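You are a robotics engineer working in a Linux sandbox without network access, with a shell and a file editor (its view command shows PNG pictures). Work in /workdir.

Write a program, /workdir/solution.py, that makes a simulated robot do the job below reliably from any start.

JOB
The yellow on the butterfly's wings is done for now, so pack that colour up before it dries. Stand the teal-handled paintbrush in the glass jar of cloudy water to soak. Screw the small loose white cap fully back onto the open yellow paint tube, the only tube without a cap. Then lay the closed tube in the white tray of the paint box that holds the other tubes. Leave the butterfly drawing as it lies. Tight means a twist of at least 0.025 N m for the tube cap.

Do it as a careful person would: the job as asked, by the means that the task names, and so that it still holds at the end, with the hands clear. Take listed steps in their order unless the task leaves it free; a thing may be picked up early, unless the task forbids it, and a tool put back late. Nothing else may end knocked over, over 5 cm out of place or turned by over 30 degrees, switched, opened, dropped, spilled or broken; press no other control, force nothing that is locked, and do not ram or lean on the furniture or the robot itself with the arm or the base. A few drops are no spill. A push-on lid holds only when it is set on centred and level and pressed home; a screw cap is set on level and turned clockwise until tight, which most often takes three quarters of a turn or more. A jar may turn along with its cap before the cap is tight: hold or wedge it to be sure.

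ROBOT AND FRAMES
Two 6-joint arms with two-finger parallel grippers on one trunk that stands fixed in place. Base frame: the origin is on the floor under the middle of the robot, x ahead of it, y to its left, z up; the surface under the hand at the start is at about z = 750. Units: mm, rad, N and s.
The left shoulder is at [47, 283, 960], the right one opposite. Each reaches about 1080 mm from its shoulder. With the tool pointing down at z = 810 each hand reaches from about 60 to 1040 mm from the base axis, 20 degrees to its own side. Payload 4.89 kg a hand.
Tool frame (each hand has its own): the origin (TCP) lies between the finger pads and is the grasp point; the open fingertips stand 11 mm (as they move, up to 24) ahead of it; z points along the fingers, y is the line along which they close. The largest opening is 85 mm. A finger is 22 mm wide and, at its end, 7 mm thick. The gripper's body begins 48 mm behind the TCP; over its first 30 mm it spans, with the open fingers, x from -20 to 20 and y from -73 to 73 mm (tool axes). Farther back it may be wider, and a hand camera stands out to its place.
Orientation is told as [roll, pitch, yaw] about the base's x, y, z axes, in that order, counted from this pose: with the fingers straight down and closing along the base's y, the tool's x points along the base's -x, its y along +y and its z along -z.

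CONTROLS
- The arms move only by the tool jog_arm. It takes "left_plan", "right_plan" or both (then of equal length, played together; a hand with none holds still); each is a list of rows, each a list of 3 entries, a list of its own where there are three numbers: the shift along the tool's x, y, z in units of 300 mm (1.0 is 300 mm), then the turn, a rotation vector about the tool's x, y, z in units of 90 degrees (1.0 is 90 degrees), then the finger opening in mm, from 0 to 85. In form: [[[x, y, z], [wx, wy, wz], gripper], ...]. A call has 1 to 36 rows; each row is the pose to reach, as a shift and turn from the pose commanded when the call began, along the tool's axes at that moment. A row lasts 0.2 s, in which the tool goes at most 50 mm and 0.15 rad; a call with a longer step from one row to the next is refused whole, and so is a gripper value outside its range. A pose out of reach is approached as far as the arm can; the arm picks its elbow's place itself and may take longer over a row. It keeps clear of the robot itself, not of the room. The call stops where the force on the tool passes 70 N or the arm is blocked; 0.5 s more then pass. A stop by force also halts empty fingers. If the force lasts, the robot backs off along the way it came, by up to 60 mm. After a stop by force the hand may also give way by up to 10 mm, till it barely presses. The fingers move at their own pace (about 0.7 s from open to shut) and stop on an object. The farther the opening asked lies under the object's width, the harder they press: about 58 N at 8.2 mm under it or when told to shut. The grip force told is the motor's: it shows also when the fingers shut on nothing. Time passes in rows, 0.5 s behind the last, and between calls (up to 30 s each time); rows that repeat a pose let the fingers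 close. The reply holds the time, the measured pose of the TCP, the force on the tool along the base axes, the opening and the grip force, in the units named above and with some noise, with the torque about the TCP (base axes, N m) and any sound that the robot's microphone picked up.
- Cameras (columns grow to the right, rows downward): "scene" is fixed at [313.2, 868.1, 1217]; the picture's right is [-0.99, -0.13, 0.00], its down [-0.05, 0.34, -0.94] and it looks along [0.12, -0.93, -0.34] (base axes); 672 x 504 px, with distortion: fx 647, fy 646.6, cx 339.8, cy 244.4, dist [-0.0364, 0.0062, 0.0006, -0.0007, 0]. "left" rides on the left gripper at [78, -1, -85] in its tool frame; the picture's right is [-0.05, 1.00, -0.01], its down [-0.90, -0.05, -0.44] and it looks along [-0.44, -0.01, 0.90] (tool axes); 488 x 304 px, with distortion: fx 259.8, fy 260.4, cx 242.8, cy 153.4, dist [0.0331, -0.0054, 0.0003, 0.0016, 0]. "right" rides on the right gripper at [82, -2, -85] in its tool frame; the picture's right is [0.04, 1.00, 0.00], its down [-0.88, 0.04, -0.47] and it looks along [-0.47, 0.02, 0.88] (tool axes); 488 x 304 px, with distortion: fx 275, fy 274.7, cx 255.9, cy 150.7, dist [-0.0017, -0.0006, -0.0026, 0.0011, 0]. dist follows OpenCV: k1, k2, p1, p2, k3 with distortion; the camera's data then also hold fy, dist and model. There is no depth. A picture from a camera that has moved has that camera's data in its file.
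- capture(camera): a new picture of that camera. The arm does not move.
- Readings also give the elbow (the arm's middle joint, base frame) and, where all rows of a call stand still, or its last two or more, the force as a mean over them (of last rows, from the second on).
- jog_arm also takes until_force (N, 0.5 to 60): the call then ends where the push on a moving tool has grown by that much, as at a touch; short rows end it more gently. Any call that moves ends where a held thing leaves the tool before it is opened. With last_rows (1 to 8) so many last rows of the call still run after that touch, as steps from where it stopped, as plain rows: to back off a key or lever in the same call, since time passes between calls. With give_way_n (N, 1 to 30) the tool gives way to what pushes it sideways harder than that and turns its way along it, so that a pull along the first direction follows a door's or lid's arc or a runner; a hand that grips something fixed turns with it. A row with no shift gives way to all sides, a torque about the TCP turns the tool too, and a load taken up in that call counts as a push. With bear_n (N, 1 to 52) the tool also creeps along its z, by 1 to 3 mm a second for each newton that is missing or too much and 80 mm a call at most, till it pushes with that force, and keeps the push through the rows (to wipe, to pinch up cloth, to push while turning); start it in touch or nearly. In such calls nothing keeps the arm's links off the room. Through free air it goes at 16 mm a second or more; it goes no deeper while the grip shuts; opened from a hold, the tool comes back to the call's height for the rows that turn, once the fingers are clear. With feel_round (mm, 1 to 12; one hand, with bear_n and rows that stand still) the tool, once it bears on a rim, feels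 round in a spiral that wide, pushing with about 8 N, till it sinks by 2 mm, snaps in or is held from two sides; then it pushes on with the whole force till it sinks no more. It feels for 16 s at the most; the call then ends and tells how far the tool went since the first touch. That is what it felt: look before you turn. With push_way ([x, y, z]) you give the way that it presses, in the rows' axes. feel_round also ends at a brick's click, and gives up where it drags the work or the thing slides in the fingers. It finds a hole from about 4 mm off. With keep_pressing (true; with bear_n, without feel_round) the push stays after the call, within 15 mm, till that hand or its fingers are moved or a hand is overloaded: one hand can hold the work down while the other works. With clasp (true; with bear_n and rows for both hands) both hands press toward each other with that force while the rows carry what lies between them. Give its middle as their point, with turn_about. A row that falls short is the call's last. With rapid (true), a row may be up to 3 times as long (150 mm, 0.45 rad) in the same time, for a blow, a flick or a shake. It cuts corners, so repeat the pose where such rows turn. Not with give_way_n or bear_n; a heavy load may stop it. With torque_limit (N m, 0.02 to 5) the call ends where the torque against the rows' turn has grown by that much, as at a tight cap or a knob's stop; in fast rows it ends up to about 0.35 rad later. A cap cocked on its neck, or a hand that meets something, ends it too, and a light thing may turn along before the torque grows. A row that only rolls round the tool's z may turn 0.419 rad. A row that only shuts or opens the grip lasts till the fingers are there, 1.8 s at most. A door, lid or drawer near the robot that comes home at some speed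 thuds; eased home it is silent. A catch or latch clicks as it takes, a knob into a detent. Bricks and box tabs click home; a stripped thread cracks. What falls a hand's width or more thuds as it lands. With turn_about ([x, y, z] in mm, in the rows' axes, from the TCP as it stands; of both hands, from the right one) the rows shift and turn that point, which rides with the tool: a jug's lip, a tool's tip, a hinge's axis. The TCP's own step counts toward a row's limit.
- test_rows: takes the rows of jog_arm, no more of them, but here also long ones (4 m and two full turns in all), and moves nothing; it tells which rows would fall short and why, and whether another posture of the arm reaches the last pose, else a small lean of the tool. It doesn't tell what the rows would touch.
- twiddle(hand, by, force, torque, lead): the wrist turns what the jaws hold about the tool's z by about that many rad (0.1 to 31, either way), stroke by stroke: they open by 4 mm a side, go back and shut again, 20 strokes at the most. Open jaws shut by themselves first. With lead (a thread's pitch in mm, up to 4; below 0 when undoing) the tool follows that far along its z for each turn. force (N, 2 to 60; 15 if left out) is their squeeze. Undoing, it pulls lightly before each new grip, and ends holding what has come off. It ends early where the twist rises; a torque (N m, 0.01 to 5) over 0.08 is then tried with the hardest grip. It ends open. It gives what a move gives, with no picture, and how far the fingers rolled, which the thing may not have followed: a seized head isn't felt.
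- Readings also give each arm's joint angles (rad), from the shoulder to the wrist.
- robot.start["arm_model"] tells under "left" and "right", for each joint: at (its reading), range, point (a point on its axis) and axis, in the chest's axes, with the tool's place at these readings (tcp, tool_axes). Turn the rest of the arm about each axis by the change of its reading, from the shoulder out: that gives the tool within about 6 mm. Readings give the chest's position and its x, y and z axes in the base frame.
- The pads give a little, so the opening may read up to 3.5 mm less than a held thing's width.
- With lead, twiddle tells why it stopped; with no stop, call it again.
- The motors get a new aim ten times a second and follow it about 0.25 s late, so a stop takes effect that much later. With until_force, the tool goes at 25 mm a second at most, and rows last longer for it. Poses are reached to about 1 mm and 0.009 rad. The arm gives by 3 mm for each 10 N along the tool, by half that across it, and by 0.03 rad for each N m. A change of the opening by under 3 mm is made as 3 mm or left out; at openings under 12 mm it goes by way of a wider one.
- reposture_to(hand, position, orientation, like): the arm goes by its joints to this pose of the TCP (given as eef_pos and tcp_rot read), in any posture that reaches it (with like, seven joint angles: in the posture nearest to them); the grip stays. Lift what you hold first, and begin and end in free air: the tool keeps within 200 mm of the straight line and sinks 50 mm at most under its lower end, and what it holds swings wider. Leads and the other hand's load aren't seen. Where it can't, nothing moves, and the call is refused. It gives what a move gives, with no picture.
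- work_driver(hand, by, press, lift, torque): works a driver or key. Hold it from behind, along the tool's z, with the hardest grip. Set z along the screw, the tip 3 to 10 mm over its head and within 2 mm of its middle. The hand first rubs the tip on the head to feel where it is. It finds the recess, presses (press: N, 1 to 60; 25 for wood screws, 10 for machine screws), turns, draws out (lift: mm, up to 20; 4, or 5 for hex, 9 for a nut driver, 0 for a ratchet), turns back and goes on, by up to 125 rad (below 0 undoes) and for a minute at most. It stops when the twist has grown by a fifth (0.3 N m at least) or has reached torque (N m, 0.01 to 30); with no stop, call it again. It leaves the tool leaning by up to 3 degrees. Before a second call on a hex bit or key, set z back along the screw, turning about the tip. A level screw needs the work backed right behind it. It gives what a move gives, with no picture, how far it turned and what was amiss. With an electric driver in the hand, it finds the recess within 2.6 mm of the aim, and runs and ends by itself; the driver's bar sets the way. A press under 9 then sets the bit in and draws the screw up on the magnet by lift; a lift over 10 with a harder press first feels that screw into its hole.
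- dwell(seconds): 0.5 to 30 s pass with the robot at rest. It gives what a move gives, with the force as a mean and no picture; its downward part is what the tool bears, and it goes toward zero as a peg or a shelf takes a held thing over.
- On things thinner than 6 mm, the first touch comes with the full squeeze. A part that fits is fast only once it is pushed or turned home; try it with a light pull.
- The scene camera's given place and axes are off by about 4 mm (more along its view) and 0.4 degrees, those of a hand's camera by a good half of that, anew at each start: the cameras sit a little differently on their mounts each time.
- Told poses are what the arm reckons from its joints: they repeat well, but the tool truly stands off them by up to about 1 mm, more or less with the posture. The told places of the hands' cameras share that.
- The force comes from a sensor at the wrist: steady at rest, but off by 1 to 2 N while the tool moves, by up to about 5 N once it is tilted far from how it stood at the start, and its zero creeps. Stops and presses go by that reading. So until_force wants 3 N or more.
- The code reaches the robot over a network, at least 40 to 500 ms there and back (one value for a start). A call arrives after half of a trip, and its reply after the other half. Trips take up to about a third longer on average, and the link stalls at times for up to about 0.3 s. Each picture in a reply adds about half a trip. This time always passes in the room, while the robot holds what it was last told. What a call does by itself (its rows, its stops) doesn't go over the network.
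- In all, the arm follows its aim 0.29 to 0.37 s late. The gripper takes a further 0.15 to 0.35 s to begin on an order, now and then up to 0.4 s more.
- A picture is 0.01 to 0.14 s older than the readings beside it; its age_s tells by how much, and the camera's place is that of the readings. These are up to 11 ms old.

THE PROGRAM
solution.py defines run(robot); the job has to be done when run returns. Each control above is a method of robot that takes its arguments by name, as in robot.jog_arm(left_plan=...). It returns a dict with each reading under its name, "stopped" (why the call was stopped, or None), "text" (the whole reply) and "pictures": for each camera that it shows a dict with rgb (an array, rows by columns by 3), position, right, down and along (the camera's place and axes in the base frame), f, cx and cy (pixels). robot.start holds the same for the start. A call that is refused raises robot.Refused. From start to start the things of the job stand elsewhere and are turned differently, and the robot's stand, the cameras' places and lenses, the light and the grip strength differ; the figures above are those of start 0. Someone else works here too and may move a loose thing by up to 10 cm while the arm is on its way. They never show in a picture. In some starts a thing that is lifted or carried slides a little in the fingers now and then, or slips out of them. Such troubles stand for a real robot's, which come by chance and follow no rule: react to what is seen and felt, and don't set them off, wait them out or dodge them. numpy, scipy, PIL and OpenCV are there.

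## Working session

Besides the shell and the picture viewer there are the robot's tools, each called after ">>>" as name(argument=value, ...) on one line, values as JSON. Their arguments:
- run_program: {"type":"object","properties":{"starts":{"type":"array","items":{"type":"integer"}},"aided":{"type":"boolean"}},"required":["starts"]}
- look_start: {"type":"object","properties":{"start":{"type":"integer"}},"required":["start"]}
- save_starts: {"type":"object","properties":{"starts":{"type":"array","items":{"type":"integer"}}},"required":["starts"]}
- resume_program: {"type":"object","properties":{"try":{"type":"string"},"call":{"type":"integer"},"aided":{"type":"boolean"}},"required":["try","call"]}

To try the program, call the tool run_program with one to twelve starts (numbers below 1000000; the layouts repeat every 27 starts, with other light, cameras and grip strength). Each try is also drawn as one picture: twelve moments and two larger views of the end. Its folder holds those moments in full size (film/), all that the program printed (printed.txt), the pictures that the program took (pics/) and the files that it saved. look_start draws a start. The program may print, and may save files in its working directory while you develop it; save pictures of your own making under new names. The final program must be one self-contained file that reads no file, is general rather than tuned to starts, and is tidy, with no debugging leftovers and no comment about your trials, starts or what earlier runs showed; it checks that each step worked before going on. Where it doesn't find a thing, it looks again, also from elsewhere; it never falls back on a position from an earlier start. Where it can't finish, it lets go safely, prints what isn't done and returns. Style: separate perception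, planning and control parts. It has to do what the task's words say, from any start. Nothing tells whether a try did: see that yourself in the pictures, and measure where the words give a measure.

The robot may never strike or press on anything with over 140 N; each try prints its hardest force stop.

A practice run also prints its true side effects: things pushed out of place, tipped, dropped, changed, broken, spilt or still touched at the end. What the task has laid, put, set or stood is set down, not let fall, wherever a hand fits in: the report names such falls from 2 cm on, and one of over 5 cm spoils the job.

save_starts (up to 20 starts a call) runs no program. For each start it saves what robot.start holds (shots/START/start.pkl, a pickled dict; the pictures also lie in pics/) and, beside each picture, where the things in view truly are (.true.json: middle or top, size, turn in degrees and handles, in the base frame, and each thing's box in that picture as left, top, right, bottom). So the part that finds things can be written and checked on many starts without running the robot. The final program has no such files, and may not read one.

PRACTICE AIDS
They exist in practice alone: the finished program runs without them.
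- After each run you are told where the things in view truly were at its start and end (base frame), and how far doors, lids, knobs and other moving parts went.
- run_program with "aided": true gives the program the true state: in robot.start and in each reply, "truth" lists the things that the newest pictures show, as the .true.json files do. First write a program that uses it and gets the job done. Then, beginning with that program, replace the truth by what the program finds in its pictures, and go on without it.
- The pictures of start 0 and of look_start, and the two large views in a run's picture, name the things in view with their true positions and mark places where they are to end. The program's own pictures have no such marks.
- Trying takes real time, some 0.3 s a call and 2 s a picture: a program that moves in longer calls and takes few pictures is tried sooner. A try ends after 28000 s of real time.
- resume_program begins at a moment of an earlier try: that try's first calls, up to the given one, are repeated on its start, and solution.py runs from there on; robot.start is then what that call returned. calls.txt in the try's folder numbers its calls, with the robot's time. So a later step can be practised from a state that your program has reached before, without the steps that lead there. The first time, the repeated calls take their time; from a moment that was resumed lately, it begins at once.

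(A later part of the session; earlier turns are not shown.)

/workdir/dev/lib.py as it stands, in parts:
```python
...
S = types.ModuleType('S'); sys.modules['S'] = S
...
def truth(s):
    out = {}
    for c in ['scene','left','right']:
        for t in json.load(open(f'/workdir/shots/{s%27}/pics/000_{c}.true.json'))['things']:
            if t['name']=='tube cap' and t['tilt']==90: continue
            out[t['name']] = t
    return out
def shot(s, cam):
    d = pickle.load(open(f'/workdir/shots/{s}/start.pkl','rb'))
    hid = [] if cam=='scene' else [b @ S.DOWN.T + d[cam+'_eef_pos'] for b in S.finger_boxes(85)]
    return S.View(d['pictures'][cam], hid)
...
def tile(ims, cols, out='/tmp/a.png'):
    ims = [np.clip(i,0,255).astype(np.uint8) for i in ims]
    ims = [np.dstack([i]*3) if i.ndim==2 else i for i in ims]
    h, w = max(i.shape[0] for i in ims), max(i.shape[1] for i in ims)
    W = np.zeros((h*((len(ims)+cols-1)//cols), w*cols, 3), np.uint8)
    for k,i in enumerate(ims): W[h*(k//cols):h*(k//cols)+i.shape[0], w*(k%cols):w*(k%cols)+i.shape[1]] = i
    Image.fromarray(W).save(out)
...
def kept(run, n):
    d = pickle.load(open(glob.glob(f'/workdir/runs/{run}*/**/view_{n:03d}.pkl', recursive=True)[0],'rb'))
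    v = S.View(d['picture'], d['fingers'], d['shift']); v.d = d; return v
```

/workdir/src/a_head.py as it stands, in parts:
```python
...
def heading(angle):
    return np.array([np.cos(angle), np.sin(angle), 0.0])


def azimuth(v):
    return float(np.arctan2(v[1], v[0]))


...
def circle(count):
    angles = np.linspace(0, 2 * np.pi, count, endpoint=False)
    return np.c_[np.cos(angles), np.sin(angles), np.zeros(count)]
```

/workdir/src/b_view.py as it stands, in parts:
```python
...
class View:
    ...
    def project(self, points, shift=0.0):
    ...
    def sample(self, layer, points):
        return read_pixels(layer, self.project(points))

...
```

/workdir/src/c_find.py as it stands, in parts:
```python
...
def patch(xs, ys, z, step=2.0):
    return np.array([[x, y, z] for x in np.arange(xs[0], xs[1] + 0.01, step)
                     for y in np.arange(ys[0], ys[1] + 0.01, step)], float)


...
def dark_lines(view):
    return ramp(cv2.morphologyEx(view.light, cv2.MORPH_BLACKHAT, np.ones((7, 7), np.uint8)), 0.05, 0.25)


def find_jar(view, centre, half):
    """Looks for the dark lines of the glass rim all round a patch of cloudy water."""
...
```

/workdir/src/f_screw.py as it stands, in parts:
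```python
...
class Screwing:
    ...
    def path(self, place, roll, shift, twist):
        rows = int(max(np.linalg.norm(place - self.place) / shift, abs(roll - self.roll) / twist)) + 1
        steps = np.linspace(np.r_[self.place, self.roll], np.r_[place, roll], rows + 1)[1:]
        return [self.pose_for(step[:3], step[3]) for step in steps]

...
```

```bash
cd /workdir && cat dev/build.sh dev/devhooks.py dev/lib.py dev/lg.sh dev/zoom.py dev/ed.py dev/mont.py
```

```text
#!/bin/bash
# build.sh [final] : concatenates src into solution.py (dev build keeps "# DEV" lines and the hooks)
cd /workdir
if [ "$1" = final ]; then cat src/*.py | grep -v '# DEV$' > solution.py
else cat src/*.py dev/devhooks.py $1 > solution.py; fi
python3 -c "import ast;ast.parse(open('/workdir/solution.py').read())" && wc -l solution.py


import pickle, time
_LOG, _KEPT = [], []
def _fmt(a):
    if isinstance(a, Pose): return f"<{np.round(a.point, 1).tolist()} {np.degrees(a.yaw):.1f}d s={a.score:.2f} {getattr(a, 'stance', '')}>"
    if isinstance(a, np.ndarray): return str(np.round(a.astype(float), 2).tolist())
    if isinstance(a, (float, np.floating)): return f"{a:.2f}"
    return str(a)
def log(*a):
    _LOG.append(" ".join(_fmt(x) for x in a))
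    with open("log.txt", "a") as f: f.write(_LOG[-1] + "\n")
_N = [0]
def trace(link, control, arguments):
    _N[0] += 1
    r = link.readings
    extra = [l[:160] for l in r["text"].split("\n") if l and not l.startswith(("left_", "right_", "chest", "clock", "left joints", "right joints"))]
    if extra: log(f"   [{_N[0]} t={r['clock']}]", *extra, "| w", r["left_gripper_width"], r["right_gripper_width"], "f", r["left_grasp_force"], r["right_grasp_force"])
    with open("trace.txt", "a") as f:
        f.write(f"{_N[0]} t={r['clock']} {list(arguments)} " + " ".join(f"{s[0].upper()} {r[s+'_eef_pos']} F{r[s+'_force']} w{r[s+'_gripper_width']} g{r[s+'_grasp_force']}" for s in ("left", "right")) + "\n")
def keep(arm, picture, fingers, shift):
    _N[0] += 1
    log(f"   [{_N[0]} picture {arm.side}]")
    with open(f"view_{_N[0]:03d}.pkl", "wb") as f:
        pickle.dump(dict(picture=picture, fingers=fingers, shift=shift, pose=arm.pose, side=arm.side, readings={k: v for k, v in arm.link.readings.items() if k not in ("pictures", "text")}), f)
def finish(): pass
import glob, json, pickle, sys, types
import numpy as np, cv2
from PIL import Image
S = types.ModuleType('S'); sys.modules['S'] = S
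exec(compile(''.join(open(f).read() for f in sorted(glob.glob('/workdir/src/*.py'))), 'src', 'exec'), S.__dict__)
np.set_printoptions(precision=2, suppress=True, linewidth=200)
def truth(s):
    out = {}
    for c in ['scene','left','right']:
        for t in json.load(open(f'/workdir/shots/{s%27}/pics/000_{c}.true.json'))['things']:
            if t['name']=='tube cap' and t['tilt']==90: continue
            out[t['name']] = t
    return out
def shot(s, cam):
    d = pickle.load(open(f'/workdir/shots/{s}/start.pkl','rb'))
    hid = [] if cam=='scene' else [b @ S.DOWN.T + d[cam+'_eef_pos'] for b in S.finger_boxes(85)]
    return S.View(d['pictures'][cam], hid)
def pic(path):
    p = json.load(open(path[:-4]+'.json')); p['rgb'] = np.array(Image.open(path).convert('RGB')); return p
def tile(ims, cols, out='/tmp/a.png'):
    ims = [np.clip(i,0,255).astype(np.uint8) for i in ims]
    ims = [np.dstack([i]*3) if i.ndim==2 else i for i in ims]
    h, w = max(i.shape[0] for i in ims), max(i.shape[1] for i in ims)
    W = np.zeros((h*((len(ims)+cols-1)//cols), w*cols, 3), np.uint8)
    for k,i in enumerate(ims): W[h*(k//cols):h*(k//cols)+i.shape[0], w*(k%cols):w*(k%cols)+i.shape[1]] = i
    Image.fromarray(W).save(out)
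def ortho(v, c, yaw, hx, hy, step, layer=None, grid=10):
    a, b = np.arange(-hx, hx, step), np.arange(-hy, hy, step)
    P = np.array(c,float) + a[None,:,None]*S.heading(yaw) + b[:,None,None]*S.heading(yaw-np.pi/2)
    im = v.sample(v.rgb if layer is None else layer, P).copy()
    if grid:
        for i in np.where(np.abs((a+step/2) % grid) < step)[0]:
            for j in np.where(np.abs((b+step/2) % grid) < step)[0]: im[j:j+2,i:i+2] = (255,0,0) if abs(a[i])>1 and abs(b[j])>1 else (0,0,255)
    return im

S.log = lambda *a: None
def kept(run, n):
    d = pickle.load(open(glob.glob(f'/workdir/runs/{run}*/**/view_{n:03d}.pkl', recursive=True)[0],'rb'))
    v = S.View(d['picture'], d['fingers'], d['shift']); v.d = d; return v
#!/bin/bash
# lg.sh run [from-pattern]
cat /workdir/runs/$1*/log.txt | sed -n "/${2:-.}/,\$p" | grep -v -E "^(neck|mouth) dot|as much as was asked" | sed -E 's/; the commanded pose[^|]*//; s/   \[([0-9]+) picture (.).*/[\1\2]/' | awk '/^\[[0-9]+[lr]\]$/{printf "%s",$0;next}{print}' | cut -c1-200
import sys; sys.path.insert(0,'/workdir/dev')
from lib import *
# zoom.py cols scale run:n[:x0,y0,x1,y1] ...
cols, sc = int(sys.argv[1]), float(sys.argv[2]); ims=[]
box=None
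for a in sys.argv[3:]:
    p=a.split(':')
    if len(p)>2: box=[int(v) for v in p[2].split(',')] if p[2] else None
    for n in p[1].split(','):
        im=(kept(p[0],int(n)).rgb if n.isdigit() else np.array(Image.open(glob.glob(f'/workdir/runs/{p[0]}*/{n}')[0]).convert('RGB'))).astype(np.uint8)
        if box: im=im[box[1]:box[3],box[0]:box[2]]
        im=cv2.resize(im,None,fx=sc,fy=sc,interpolation=cv2.INTER_CUBIC)
        cv2.putText(im,f'{p[0]}:{n}',(2,12),0,0.45,(255,0,255),1); ims.append(im)
tile(ims,cols)

def sub(path, old, new):
    path='/workdir/src/'+path
    s=open(path).read(); assert s.count(old)==1, (path, old, s.count(old)); open(path,'w').write(s.replace(old,new))
def between(path, a, b, new):
    path='/workdir/src/'+path
    s=open(path).read(); i=s.index(a); j=s.index(b,i) if b else len(s); open(path,'w').write(s[:i]+new+s[j:])
import sys
from PIL import Image, ImageDraw
# usage: mont.py out cols scale files...
out, cols, sc, files = sys.argv[1], int(sys.argv[2]), float(sys.argv[3]), sys.argv[4:]
ims = [Image.open(f).convert('RGB') for f in files]
ims = [i.resize((int(i.width*sc), int(i.height*sc)), Image.BICUBIC) for i in ims]
w, h = max(i.width for i in ims), max(i.height for i in ims)
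W = Image.new('RGB', (w*cols, h*((len(ims)+cols-1)//cols)))
for k, (i, f) in enumerate(zip(ims, files)):
    ImageDraw.Draw(i).text((3, 3), '/'.join(f.split('/')[-3:]).replace('pics/',''), fill=(255, 0, 255))
    W.paste(i, (w*(k % cols), h*(k//cols)))
W.save(out)
```

```bash
cd /workdir && python3 dev/mont.py /tmp/a.png 3 1 shots/0/pics/000_scene.png shots/0/pics/000_left.png shots/0/pics/000_right.png && ls runs/016_start2 runs/016_start2/film | head -60 && dev/lg.sh 016_start2 "cap grip" | head -90
```

```text
runs/016_start2:
calls.txt
film
film.png
log.txt
pics
printed.txt
solution.py
trace.txt
view_002.pkl
view_004.pkl
view_006.pkl
view_018.pkl
view_020.pkl
view_022.pkl
view_025.pkl
view_028.pkl
view_031.pkl
view_034.pkl
view_036.pkl
view_038.pkl
view_040.pkl
view_061.pkl
view_065.pkl
view_067.pkl
view_069.pkl
view_084.pkl
view_086.pkl
view_088.pkl
view_091.pkl
view_093.pkl
view_095.pkl
view_097.pkl
view_112.pkl
view_121.pkl
view_134.pkl
view_144.pkl
view_153.pkl
view_166.pkl
view_177.pkl
view_187.pkl
view_200.pkl
view_211.pkl
view_224.pkl
view_237.pkl
view_250.pkl
view_263.pkl
view_271.pkl
view_280.pkl
view_291.pkl
view_302.pkl

runs/016_start2/film:
00_0s.png
01_23s.png
02_62s.png
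03_85s.png
04_111s.png
05_137s.png
06_201s.png
cap grip 10.50 29.20
[84r][86r][88r][91l][93l][95l][97l]neck [-0.44, -0.54, -0.9] [0.0, 0.26, 0.0] [-0.11, 0.09, 0.03, 0.1, 0.14, -0.0, -0.04, -0.18]
mouth [0.61, -0.05] [0.45, -0.17, 0.55] [-0.12, -0.07, 0.03, -0.1, 0.08, 0.18]
neck off [0.44, -0.08, 1.04]
touch [0.0, 0.0, 0.3] [0.0, 0.2, -0.5] RF [-1.3, -0.1, 2.0] T -9 15.60 6.60 9.80 22.40
[112r]touch [0.6, 0.0, -0.8] [0.3, 0.1, -1.1] RF [-0.5, 0.1, 2.5] T -4 15.60 6.00 9.80 21.60
[121r]touch [0.3, 0.5, -0.2] [0.1, 0.3, -1.2] RF [-0.5, -0.4, 2.7] T -4 15.60 6.40 9.80 21.70
[134r]touch [-0.3, 0.5, -0.9] [-1.0, 0.3, -1.3] RF [0.0, -0.7, 2.3] T 26 15.60 5.50 9.80 21.50
[144r]touch [-0.6, 0.0, -1.6] [-1.3, -0.1, -3.6] RF [-0.8, -0.2, 5.2] T 8 15.60 6.30 9.40 22.10
[153r]touch [-0.3, -0.5, -2.7] [0.2, 0.4, -3.6] RF [-0.2, 0.2, 2.2] T 0 15.60 5.20 9.40 22.20
[166r]touch [0.3, -0.5, -3.3] [-0.0, -0.5, -3.7] RF [0.3, -0.0, 1.9] T 22 15.60 5.80 9.40 21.90
[177r]touch [0.0, 0.0, -3.4] [0.1, 0.3, -3.7] RF [0.4, 0.1, 2.0] T 3 15.60 5.50 9.40 21.80
[187r]touch [1.1, 0.0, -2.8] [1.5, 0.8, -3.7] RF [0.4, -0.3, 1.8] T 0 15.60 5.60 9.40 21.80
[200r]touch [0.9, 0.6, -3.4] [0.7, 0.2, -3.9] RF [0.0, -0.4, 1.7] T -4 15.60 4.50 9.40 21.20
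[211r]touch [0.3, 1.0, -3.0] [0.4, 1.2, -3.7] RF [0.4, 0.1, 2.1] T 4 15.60 5.10 9.40 21.60
[224r]touch [-0.3, 1.0, -2.8] [-0.4, 0.2, -3.7] RF [-0.1, 0.2, 1.9] T 0 15.60 6.00 9.40 21.30
[237r]touch [-0.9, 0.6, -2.8] [-0.8, -0.3, -3.7] RF [0.1, 0.2, 1.3] T 16 15.60 5.10 9.40 21.30
[250r]touch [-1.1, 0.0, -2.8] [-1.1, 0.5, -3.7] RF [-0.2, 0.3, 2.3] T 22 15.20 5.00 9.40 21.30
[263r]touch [-0.9, -0.6, -3.4] [-0.9, -0.7, -3.6] RF [0.0, 0.1, 2.0] T 0 15.20 5.20 9.40 21.00
[271r]touch [-0.3, -1.0, -3.9] [-0.8, -1.0, -4.9] RF [0.1, 0.1, 3.2] T 17 15.20 4.70 9.00 18.60
[280r]touch [0.3, -1.0, -4.6] [0.5, -1.3, -5.3] RF [0.0, -0.3, 1.5] T -18 15.20 5.00 9.00 18.40
[291r]touch [0.9, -0.6, -5.0] [1.7, -0.5, -5.4] RF [0.6, -0.5, 2.3] T 4 15.20 4.90 9.00 18.10
[302r]
```

View /tmp/a.png

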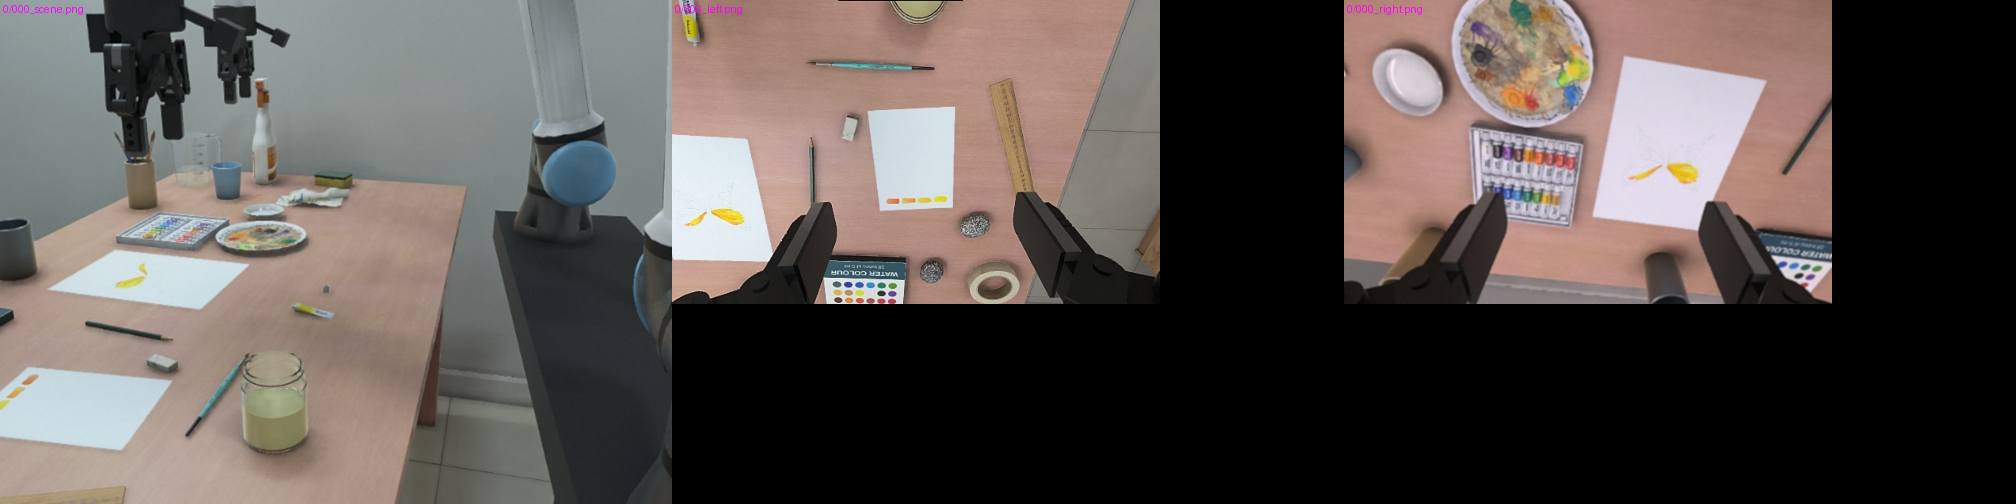

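```bash
cd /workdir
for s in 0 2 4 5 6 7; do echo "== $s"; dev/lg.sh 016_start$s | sed -n '1,/brush in jar/p' | grep -E "grip|inserted|jar|\[" | cut -c1-150; done | head -70; python3 - <<'E'
import sys; sys.path.insert(0,'dev')
from lib import *
import collections
R=collections.defaultdict(list)
for s in range(17):
    for n,t in truth(s).items():
        p=t.get('middle') or t.get('top'); R[n].append(list(p)+list(t['size']))
for n,v in R.items():
    v=np.array(v); print(f'{n:28s}',len(v),'x',v[:,0].min().round(),v[:,0].max().round(),'y',v[:,1].min().round(),v[:,1].max().round(),'size',v[:,3:].max(0).round())
E
```

```text
== 0
[2l]search jar <[468.0, 246.0, 750.0] 0.0d s=0.92 >
[4l]search brush <[563.0, 170.1, 750.0] 84.7d s=0.50 >
[6l]home brush <[562.7, 176.1, 750.0] 84.5d s=1.03 >
brush grip 6.30 56.40
brush grip 6.30 56.40
brush grip 6.30 55.90
[20l]jar <[476.0, 244.0, 750.7] 0.0d s=0.97 >
[22l]inserted False [3.67, -22.05, 8.22] 6.30 55.80
[24l][27l][30l]brush in jar 1.00
== 2
[2l]search jar <[364.0, 326.0, 750.0] 0.0d s=0.94 >
[4l]search brush <[489.6, 250.2, 750.0] 92.6d s=0.59 >
[6l]home brush <[493.3, 254.3, 750.0] 92.6d s=1.03 >
brush grip 6.20 90.40
brush grip 6.20 19.30
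[18l]jar <[368.0, 328.0, 751.4] 0.0d s=0.92 >
[20l]inserted False [5.93, -20.36, 8.03] 6.20 18.80
[22l][25l][28l]brush in jar 1.00
== 4
[2l]search jar <[416.0, 102.0, 750.0] 0.0d s=0.86 >
[4l]search brush <[532.1, 239.7, 750.0] 92.7d s=0.69 >
[6l]home brush <[535.0, 241.3, 750.0] 92.5d s=1.03 >
brush grip 6.50 85.80
brush grip 6.50 70.00
brush grip 6.50 86.30
[20l]jar <[416.0, 106.0, 752.6] 0.0d s=0.94 >
[22l]inserted False [10.62, -19.07, 7.26] 6.50 86.00
[24l][27l][30l]brush in jar 1.00
== 5
[2l]search jar <[498.0, 396.0, 750.0] 0.0d s=0.32 >
[4l]search brush <[570.2, 173.1, 750.0] 86.2d s=0.44 >
[6l]home brush <[576.0, 180.5, 750.0] 85.9d s=0.98 >
brush grip 6.40 54.90
brush grip 6.40 54.40
brush grip 6.40 55.10
[20l]jar <[512.0, 398.0, 750.3] 0.0d s=0.94 >
[22l]inserted False [0.32, -23.25, 8.06] 6.40 55.40
[24l][27l][30l]brush in jar 1.00
== 6
[2l]search jar <[292.0, 382.0, 750.0] 0.0d s=0.37 >
[4l]search brush <[496.7, 217.2, 750.0] 91.0d s=0.74 >
[6l]home brush <[501.7, 215.8, 750.0] 90.7d s=1.04 >
brush grip 6.50 44.30
[13l]jar <[298.0, 382.0, 746.8] 0.0d s=0.87 >
[15l]inserted False [8.72, -20.43, 8.35] 6.50 44.10
[17l][20l][23l]brush in jar 1.00
== 7
[2l]search jar <[358.0, 264.0, 750.0] 0.0d s=0.83 >
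[4l]search brush <[523.9, 219.5, 750.0] 85.2d s=0.47 >
[6l]home brush <[529.4, 219.5, 750.0] 85.1d s=1.12 >
   [14 t=20.1] stops so far: 1, the hardest at 70 N stopped in row 1 (left hand): the force on the tool passed its limit at 70 N (the readings are fro
brush grip 0.00 5.70Traceback (most recent call last):
  File "<stdin>", line 7, in <module>
TypeError: 'NoneType' object is not iterable
```

```bash
cd /workdir && python3 - <<'E'
import sys; sys.path.insert(0,'dev')
from lib import *
import collections
print(list(truth(0).values())[0])
R=collections.defaultdict(list)
for s in range(17):
    for n,t in truth(s).items():
        p=[v for k,v in t.items() if isinstance(v,list) and len(v)==3 and k!='size'][0]
        R[n].append(list(p)+list(t.get('size') or [0,0,0]))
for n,v in R.items():
    v=np.array(v); print(f'{n:24s}',len(v),'x',v[:,0].min().round(),v[:,0].max().round(),'y',v[:,1].min().round(),v[:,1].max().round(),v[:,3:].max(0).round())
E
python3 dev/zoom.py 3 1 016_start0:6,20,22,24,27,30 016_start4:22,24,27
```

```text
{'name': 'teal paintbrush', 'centre': [562.0, 171.0, 754.0], 'size': [7.0, 7.0, 200.0], 'yaw': -5.0, 'tilt': 90, 'foot_top_z': [750.0, 758.0]}
teal paintbrush          17 x 487.0 571.0 y 155.0 318.0 [  7.   7. 200.]
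water jar                17 x 293.0 551.0 y 106.0 449.0 [74. 74. 92.]
lemon yellow paint tube  17 x 425.0 495.0 y -89.0 64.0 [20. 14. 70.]
moulded tube tray        17 x 812.0 910.0 y -433.0 -207.0 [169. 172.  12.]
butterfly drawing        17 x 749.0 826.0 y -194.0 18.0 [0. 0. 0.]
paint-stained palette    17 x 621.0 713.0 y -422.0 -231.0 [189. 189.  17.]
crimson lake paint tube  5 x 821.0 854.0 y -343.0 -222.0 [20. 14. 70.]
scarlet lake paint tube  5 x 825.0 853.0 y -360.0 -239.0 [20. 14. 70.]
burnt sienna paint tube  2 x 823.0 851.0 y -377.0 -286.0 [20. 14. 70.]
vermilion paint tube     1 x 821.0 821.0 y -394.0 -394.0 [20. 14. 70.]
tube cap                 13 x 422.0 506.0 y -196.0 -41.0 [11. 11. 12.]
eraser                   12 x 543.0 667.0 y 89.0 275.0 [42. 20. 11.]
colour test sheet        10 x 648.0 740.0 y 216.0 408.0 [0. 0. 0.]
sketching pencil         5 x 682.0 732.0 y 24.0 221.0 [  8.   7. 158.]
ruler                    2 x 624.0 630.0 y 558.0 617.0 [296.  32.   3.]
mixing dish              1 x 722.0 722.0 y -497.0 -497.0 [94. 92. 21.]
stone paperweight        2 x 796.0 873.0 y 417.0 425.0 [66. 55. 27.]
orange paint tube        1 x 815.0 815.0 y -301.0 -301.0 [20. 14. 70.]
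empty zinc white paint tube 1 x 816.0 816.0 y -388.0 -388.0 [20. 14. 70.]
ivory black paint tube   1 x 816.0 816.0 y -371.0 -371.0 [20. 14. 70.]
mauve paint tube         1 x 817.0 817.0 y -354.0 -354.0 [20. 14. 70.]
```

View /tmp/a.png

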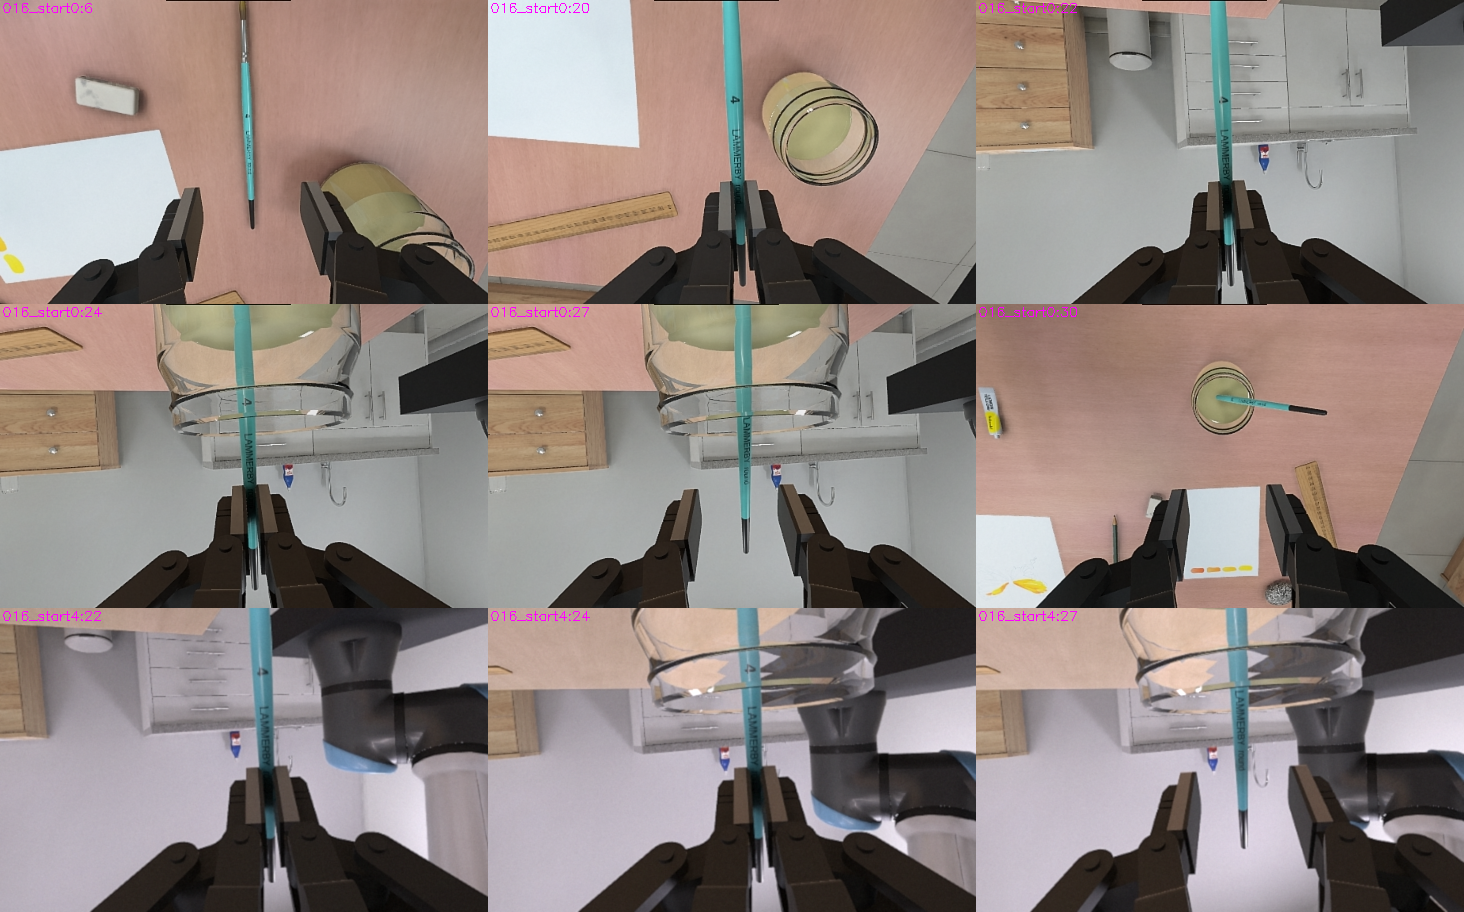

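```bash
cd /workdir && cat > /tmp/rim.py <<'E'
import sys; sys.path.insert(0,'/workdir/dev')
from lib import *
def rim(view, jar):
    lines = cv2.dilate(S.dark_lines(view), np.ones((3,3),np.uint8))
    near = S.azimuth(view.position - jar)
    arc = np.array([30*S.heading(near + a) for a in np.radians(np.r_[-70:-9:3, 10:71:3])])
    offs = np.vstack([S.patch((-10,10),(-10,10),z,2) for z in np.arange(S.JAR_HEIGHT-4,S.JAR_HEIGHT+3,0.5)])
    v = view.sample(lines, jar + offs[:,None] + arc[None])
    above = view.sample(lines, jar + offs[:,None] + arc[None] + 0*S.Z)
    sc = v.reshape(len(offs),6,-1).mean(2).min(1)
    return round(float(sc.max()),2), offs[sc.argmax()]
for s,n,j in [(0,24,(476,244,750.7)),(2,22,(368,328,751.4)),(4,24,(416,106,752.6)),(5,24,(512,398,750.3)),(6,17,(298,382,746.8))]:
    v=kept(f'016_start{s}',n); e=kept(f'016_start{s}',n-2); j=np.array(j)
    print(s, rim(v,j), 'none', rim(e,j+e.position-v.position)[0], [[rim(v,j+d*c)[0] for c in S.circle(8)] for d in (25,40,70)])
E
python3 /tmp/rim.py
```

```text
0 (0.68, array([-6.,  4., 92.])) none 0.0 [[0.19, 0.07, 0.59, 0.54, 0.27, 0.28, 0.32, 0.17], [0.16, 0.12, 0.17, 0.31, 0.11, 0.01, 0.07, 0.09], [0.0, 0.09, 0.19, 0.16, 0.14, 0.0, 0.0, 0.0]]
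2 (0.73, array([ 0.,  4., 92.])) none 0.01 [[0.12, 0.07, 0.58, 0.56, 0.27, 0.18, 0.18, 0.18], [0.15, 0.12, 0.59, 0.58, 0.24, 0.2, 0.15, 0.15], [0.0, 0.18, 0.12, 0.09, 0.06, 0.0, 0.0, 0.0]]
4 (0.18, array([-4.,  6., 90.])) none 0.09 [[0.0, 0.02, 0.36, 0.15, 0.05, 0.02, 0.02, 0.09], [0.02, 0.0, 0.15, 0.15, 0.11, 0.01, 0.02, 0.01], [0.0, 0.0, 0.18, 0.12, 0.0, 0.0, 0.0, 0.0]]
5 (0.41, array([-6.,  4., 91.])) none 0.02 [[0.08, 0.08, 0.29, 0.2, 0.06, 0.18, 0.15, 0.11], [0.08, 0.07, 0.0, 0.17, 0.09, 0.14, 0.08, 0.06], [0.03, 0.1, 0.04, 0.01, 0.0, 0.0, 0.0, 0.0]]
6 (0.33, array([-10. ,   6. ,  92.5])) none 0.04 [[0.1, 0.0, 0.24, 0.31, 0.16, 0.18, 0.15, 0.12], [0.01, 0.0, 0.06, 0.23, 0.1, 0.09, 0.06, 0.13], [0.0, 0.0, 0.04, 0.03, 0.0, 0.0, 0.0, 0.0]]
```

```bash
cd /workdir && cat > /tmp/sc.py <<'E'
import sys; sys.path.insert(0,'/workdir/dev')
from lib import *
ims=[]
for s in range(17):
    v=shot(s,'scene'); t=truth(s)['water jar']; j=np.array(t['centre']); j[2]=t['foot_top_z'][0]
    p=v.project(j+46*S.Z).astype(int); f=S.find_jar(v,j,120)
    print(s,v.position.round(),p,None if f is None else ((f.point-j)[:2],round(f.score,2)))
    im=cv2.copyMakeBorder(v.rgb,200,200,200,200,0); ims.append(im[p[1]+110:p[1]+290,p[0]+110:p[0]+290])
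tile(ims,9)
E
python3 /tmp/sc.py
```

```text
0 [ 313.  868. 1217.] [275 398] (array([4., 6.]), 0.48)
1 [ 253. 1010. 1378.] [322 440] (array([-2., -6.]), 0.86)
2 [1164. -792. 1249.] [371 188] (array([-18.,  42.]), 0.33)
3 [  93. -843. 1121.] [208 315] (array([ -2., -10.]), 0.45)
4 [ 485. 1249. 1476.] [372 297] (array([ 4., -2.]), 0.39)
5 [ -67.  759. 1314.] [150 429] (array([ 20., -12.]), 0.58)
6 [-280. 1110. 1468.] [331 380] (array([-4., 22.]), 0.43)
7 [1104. -876. 1257.] [375 188] None
8 [1110.  806. 1172.] [507 331] (array([8., 8.]), 0.46)
9 [ 249.  930. 1162.] [308 387] (array([2., 6.]), 0.47)
10 [1277. -632. 1310.] [389 195] (array([ 24., -20.]), 0.33)
11 [ 480. 1051. 1148.] [398 354] (array([12., 12.]), 0.45)
12 [ 750.  925. 1325.] [442 333] (array([ -8., -14.]), 0.52)
13 [1362. -685. 1342.] [455 200] (array([  2., -18.]), 0.25)
14 [1262. -648. 1345.] [413 177] (array([ 4., -8.]), 0.3)
15 [ 130.  853. 1350.] [290 415] (array([  0., -12.]), 0.72)
16 [1395. -629. 1130.] [392 212] (array([ 20., -24.]), 0.39)
```

View /tmp/a.png

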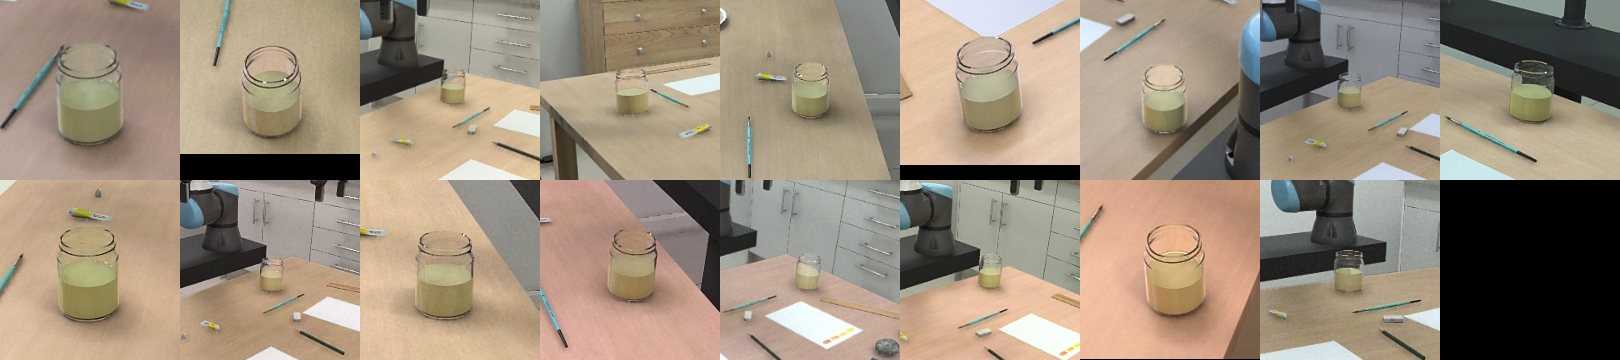

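```bash
cd /workdir && cat runs/*/log.txt | grep -E "^   \[[0-9]+ t=" | sed -E 's/^   \[[^]]*\] //; s/\| w.*//; s/[0-9]+(\.[0-9]+)?/N/g' | sort | uniq -c | sort -rn | cut -c1-260 | head -20; grep -h -B1 -A3 "left the tool" runs/016_start5/log.txt | cut -c1-250 | tail -12; tail -4 runs/016_start5/trace.txt | cut -c1-250
```

```text
     33 stopped in row N (left hand): the torque grew by the amount asked; the commanded pose is now the measured one 
     18 stopped in row N (left hand): the force on the tool changed by as much as was asked; the commanded pose now lies on the row's line, as far along as the tool go 
      9 stopped in row N (right hand): the force on the tool changed by as much as was asked; the commanded pose now lies on the row's line, as far along as the tool g 
      6 stopped in row N (right hand): the held thing left the tool; the commanded pose is now the measured one 
      3 stopped in row N (left hand): the force on the tool changed by as much as was asked; the commanded pose now lies on the row's line, as far along as the tool got 
      1 stops so far: N, the hardest at N N stopped in row N (left hand): the force on the tool passed its limit at N N (the readings are from after the stop); the commanded pose is now the measured one 
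      1 heard: thud, thud stopped in row N (left hand): the held thing left the tool; the commanded pose is now the measured one 
      1 heard: thud stopped in row N (left hand): the held thing left the tool; the commanded pose is now the measured one 
  squeeze 14.60 15.90 4.90
   [61 t=113.5] stopped in row 1 (right hand): the held thing left the tool; the commanded pose is now the measured one | w 40.00 15.90 f 0.10 5.80
  squeeze 14.20 15.90 5.80
neck in hand [-19.0, -0.0, 17.29]
   [62 picture right]
   [63 t=115.4] stopped in row 4 (right hand): the held thing left the tool; the commanded pose is now the measured one | w 40.00 14.00 f 0.10 0.20
59 t=109.2 ['right_plan'] L [478.1, 298.6, 1059.9] F[-0.3, -0.1, 0.2] w40.0 g0.1 R [505.1, -68.6, 775.5] F[-0.3, 0.5, -0.8] w15.9 g4.9
60 t=111.1 ['right_plan'] L [478.1, 298.6, 1059.9] F[-0.5, -0.2, 0.4] w40.0 g0.0 R [505.1, -68.6, 775.5] F[0.1, 0.3, -0.4] w18.4 g0.1
61 t=113.5 ['right_plan'] L [478.1, 298.6, 1059.9] F[-0.1, -0.2, 0.3] w40.0 g0.1 R [505.0, -68.6, 775.6] F[-0.3, 0.2, -0.5] w15.9 g5.8
63 t=115.4 ['right_plan'] L [478.1, 298.6, 1059.8] F[-0.2, -0.4, 0.1] w40.0 g0.1 R [505.0, -68.5, 795.6] F[0.6, -0.1, -0.8] w14.0 g0.2
```

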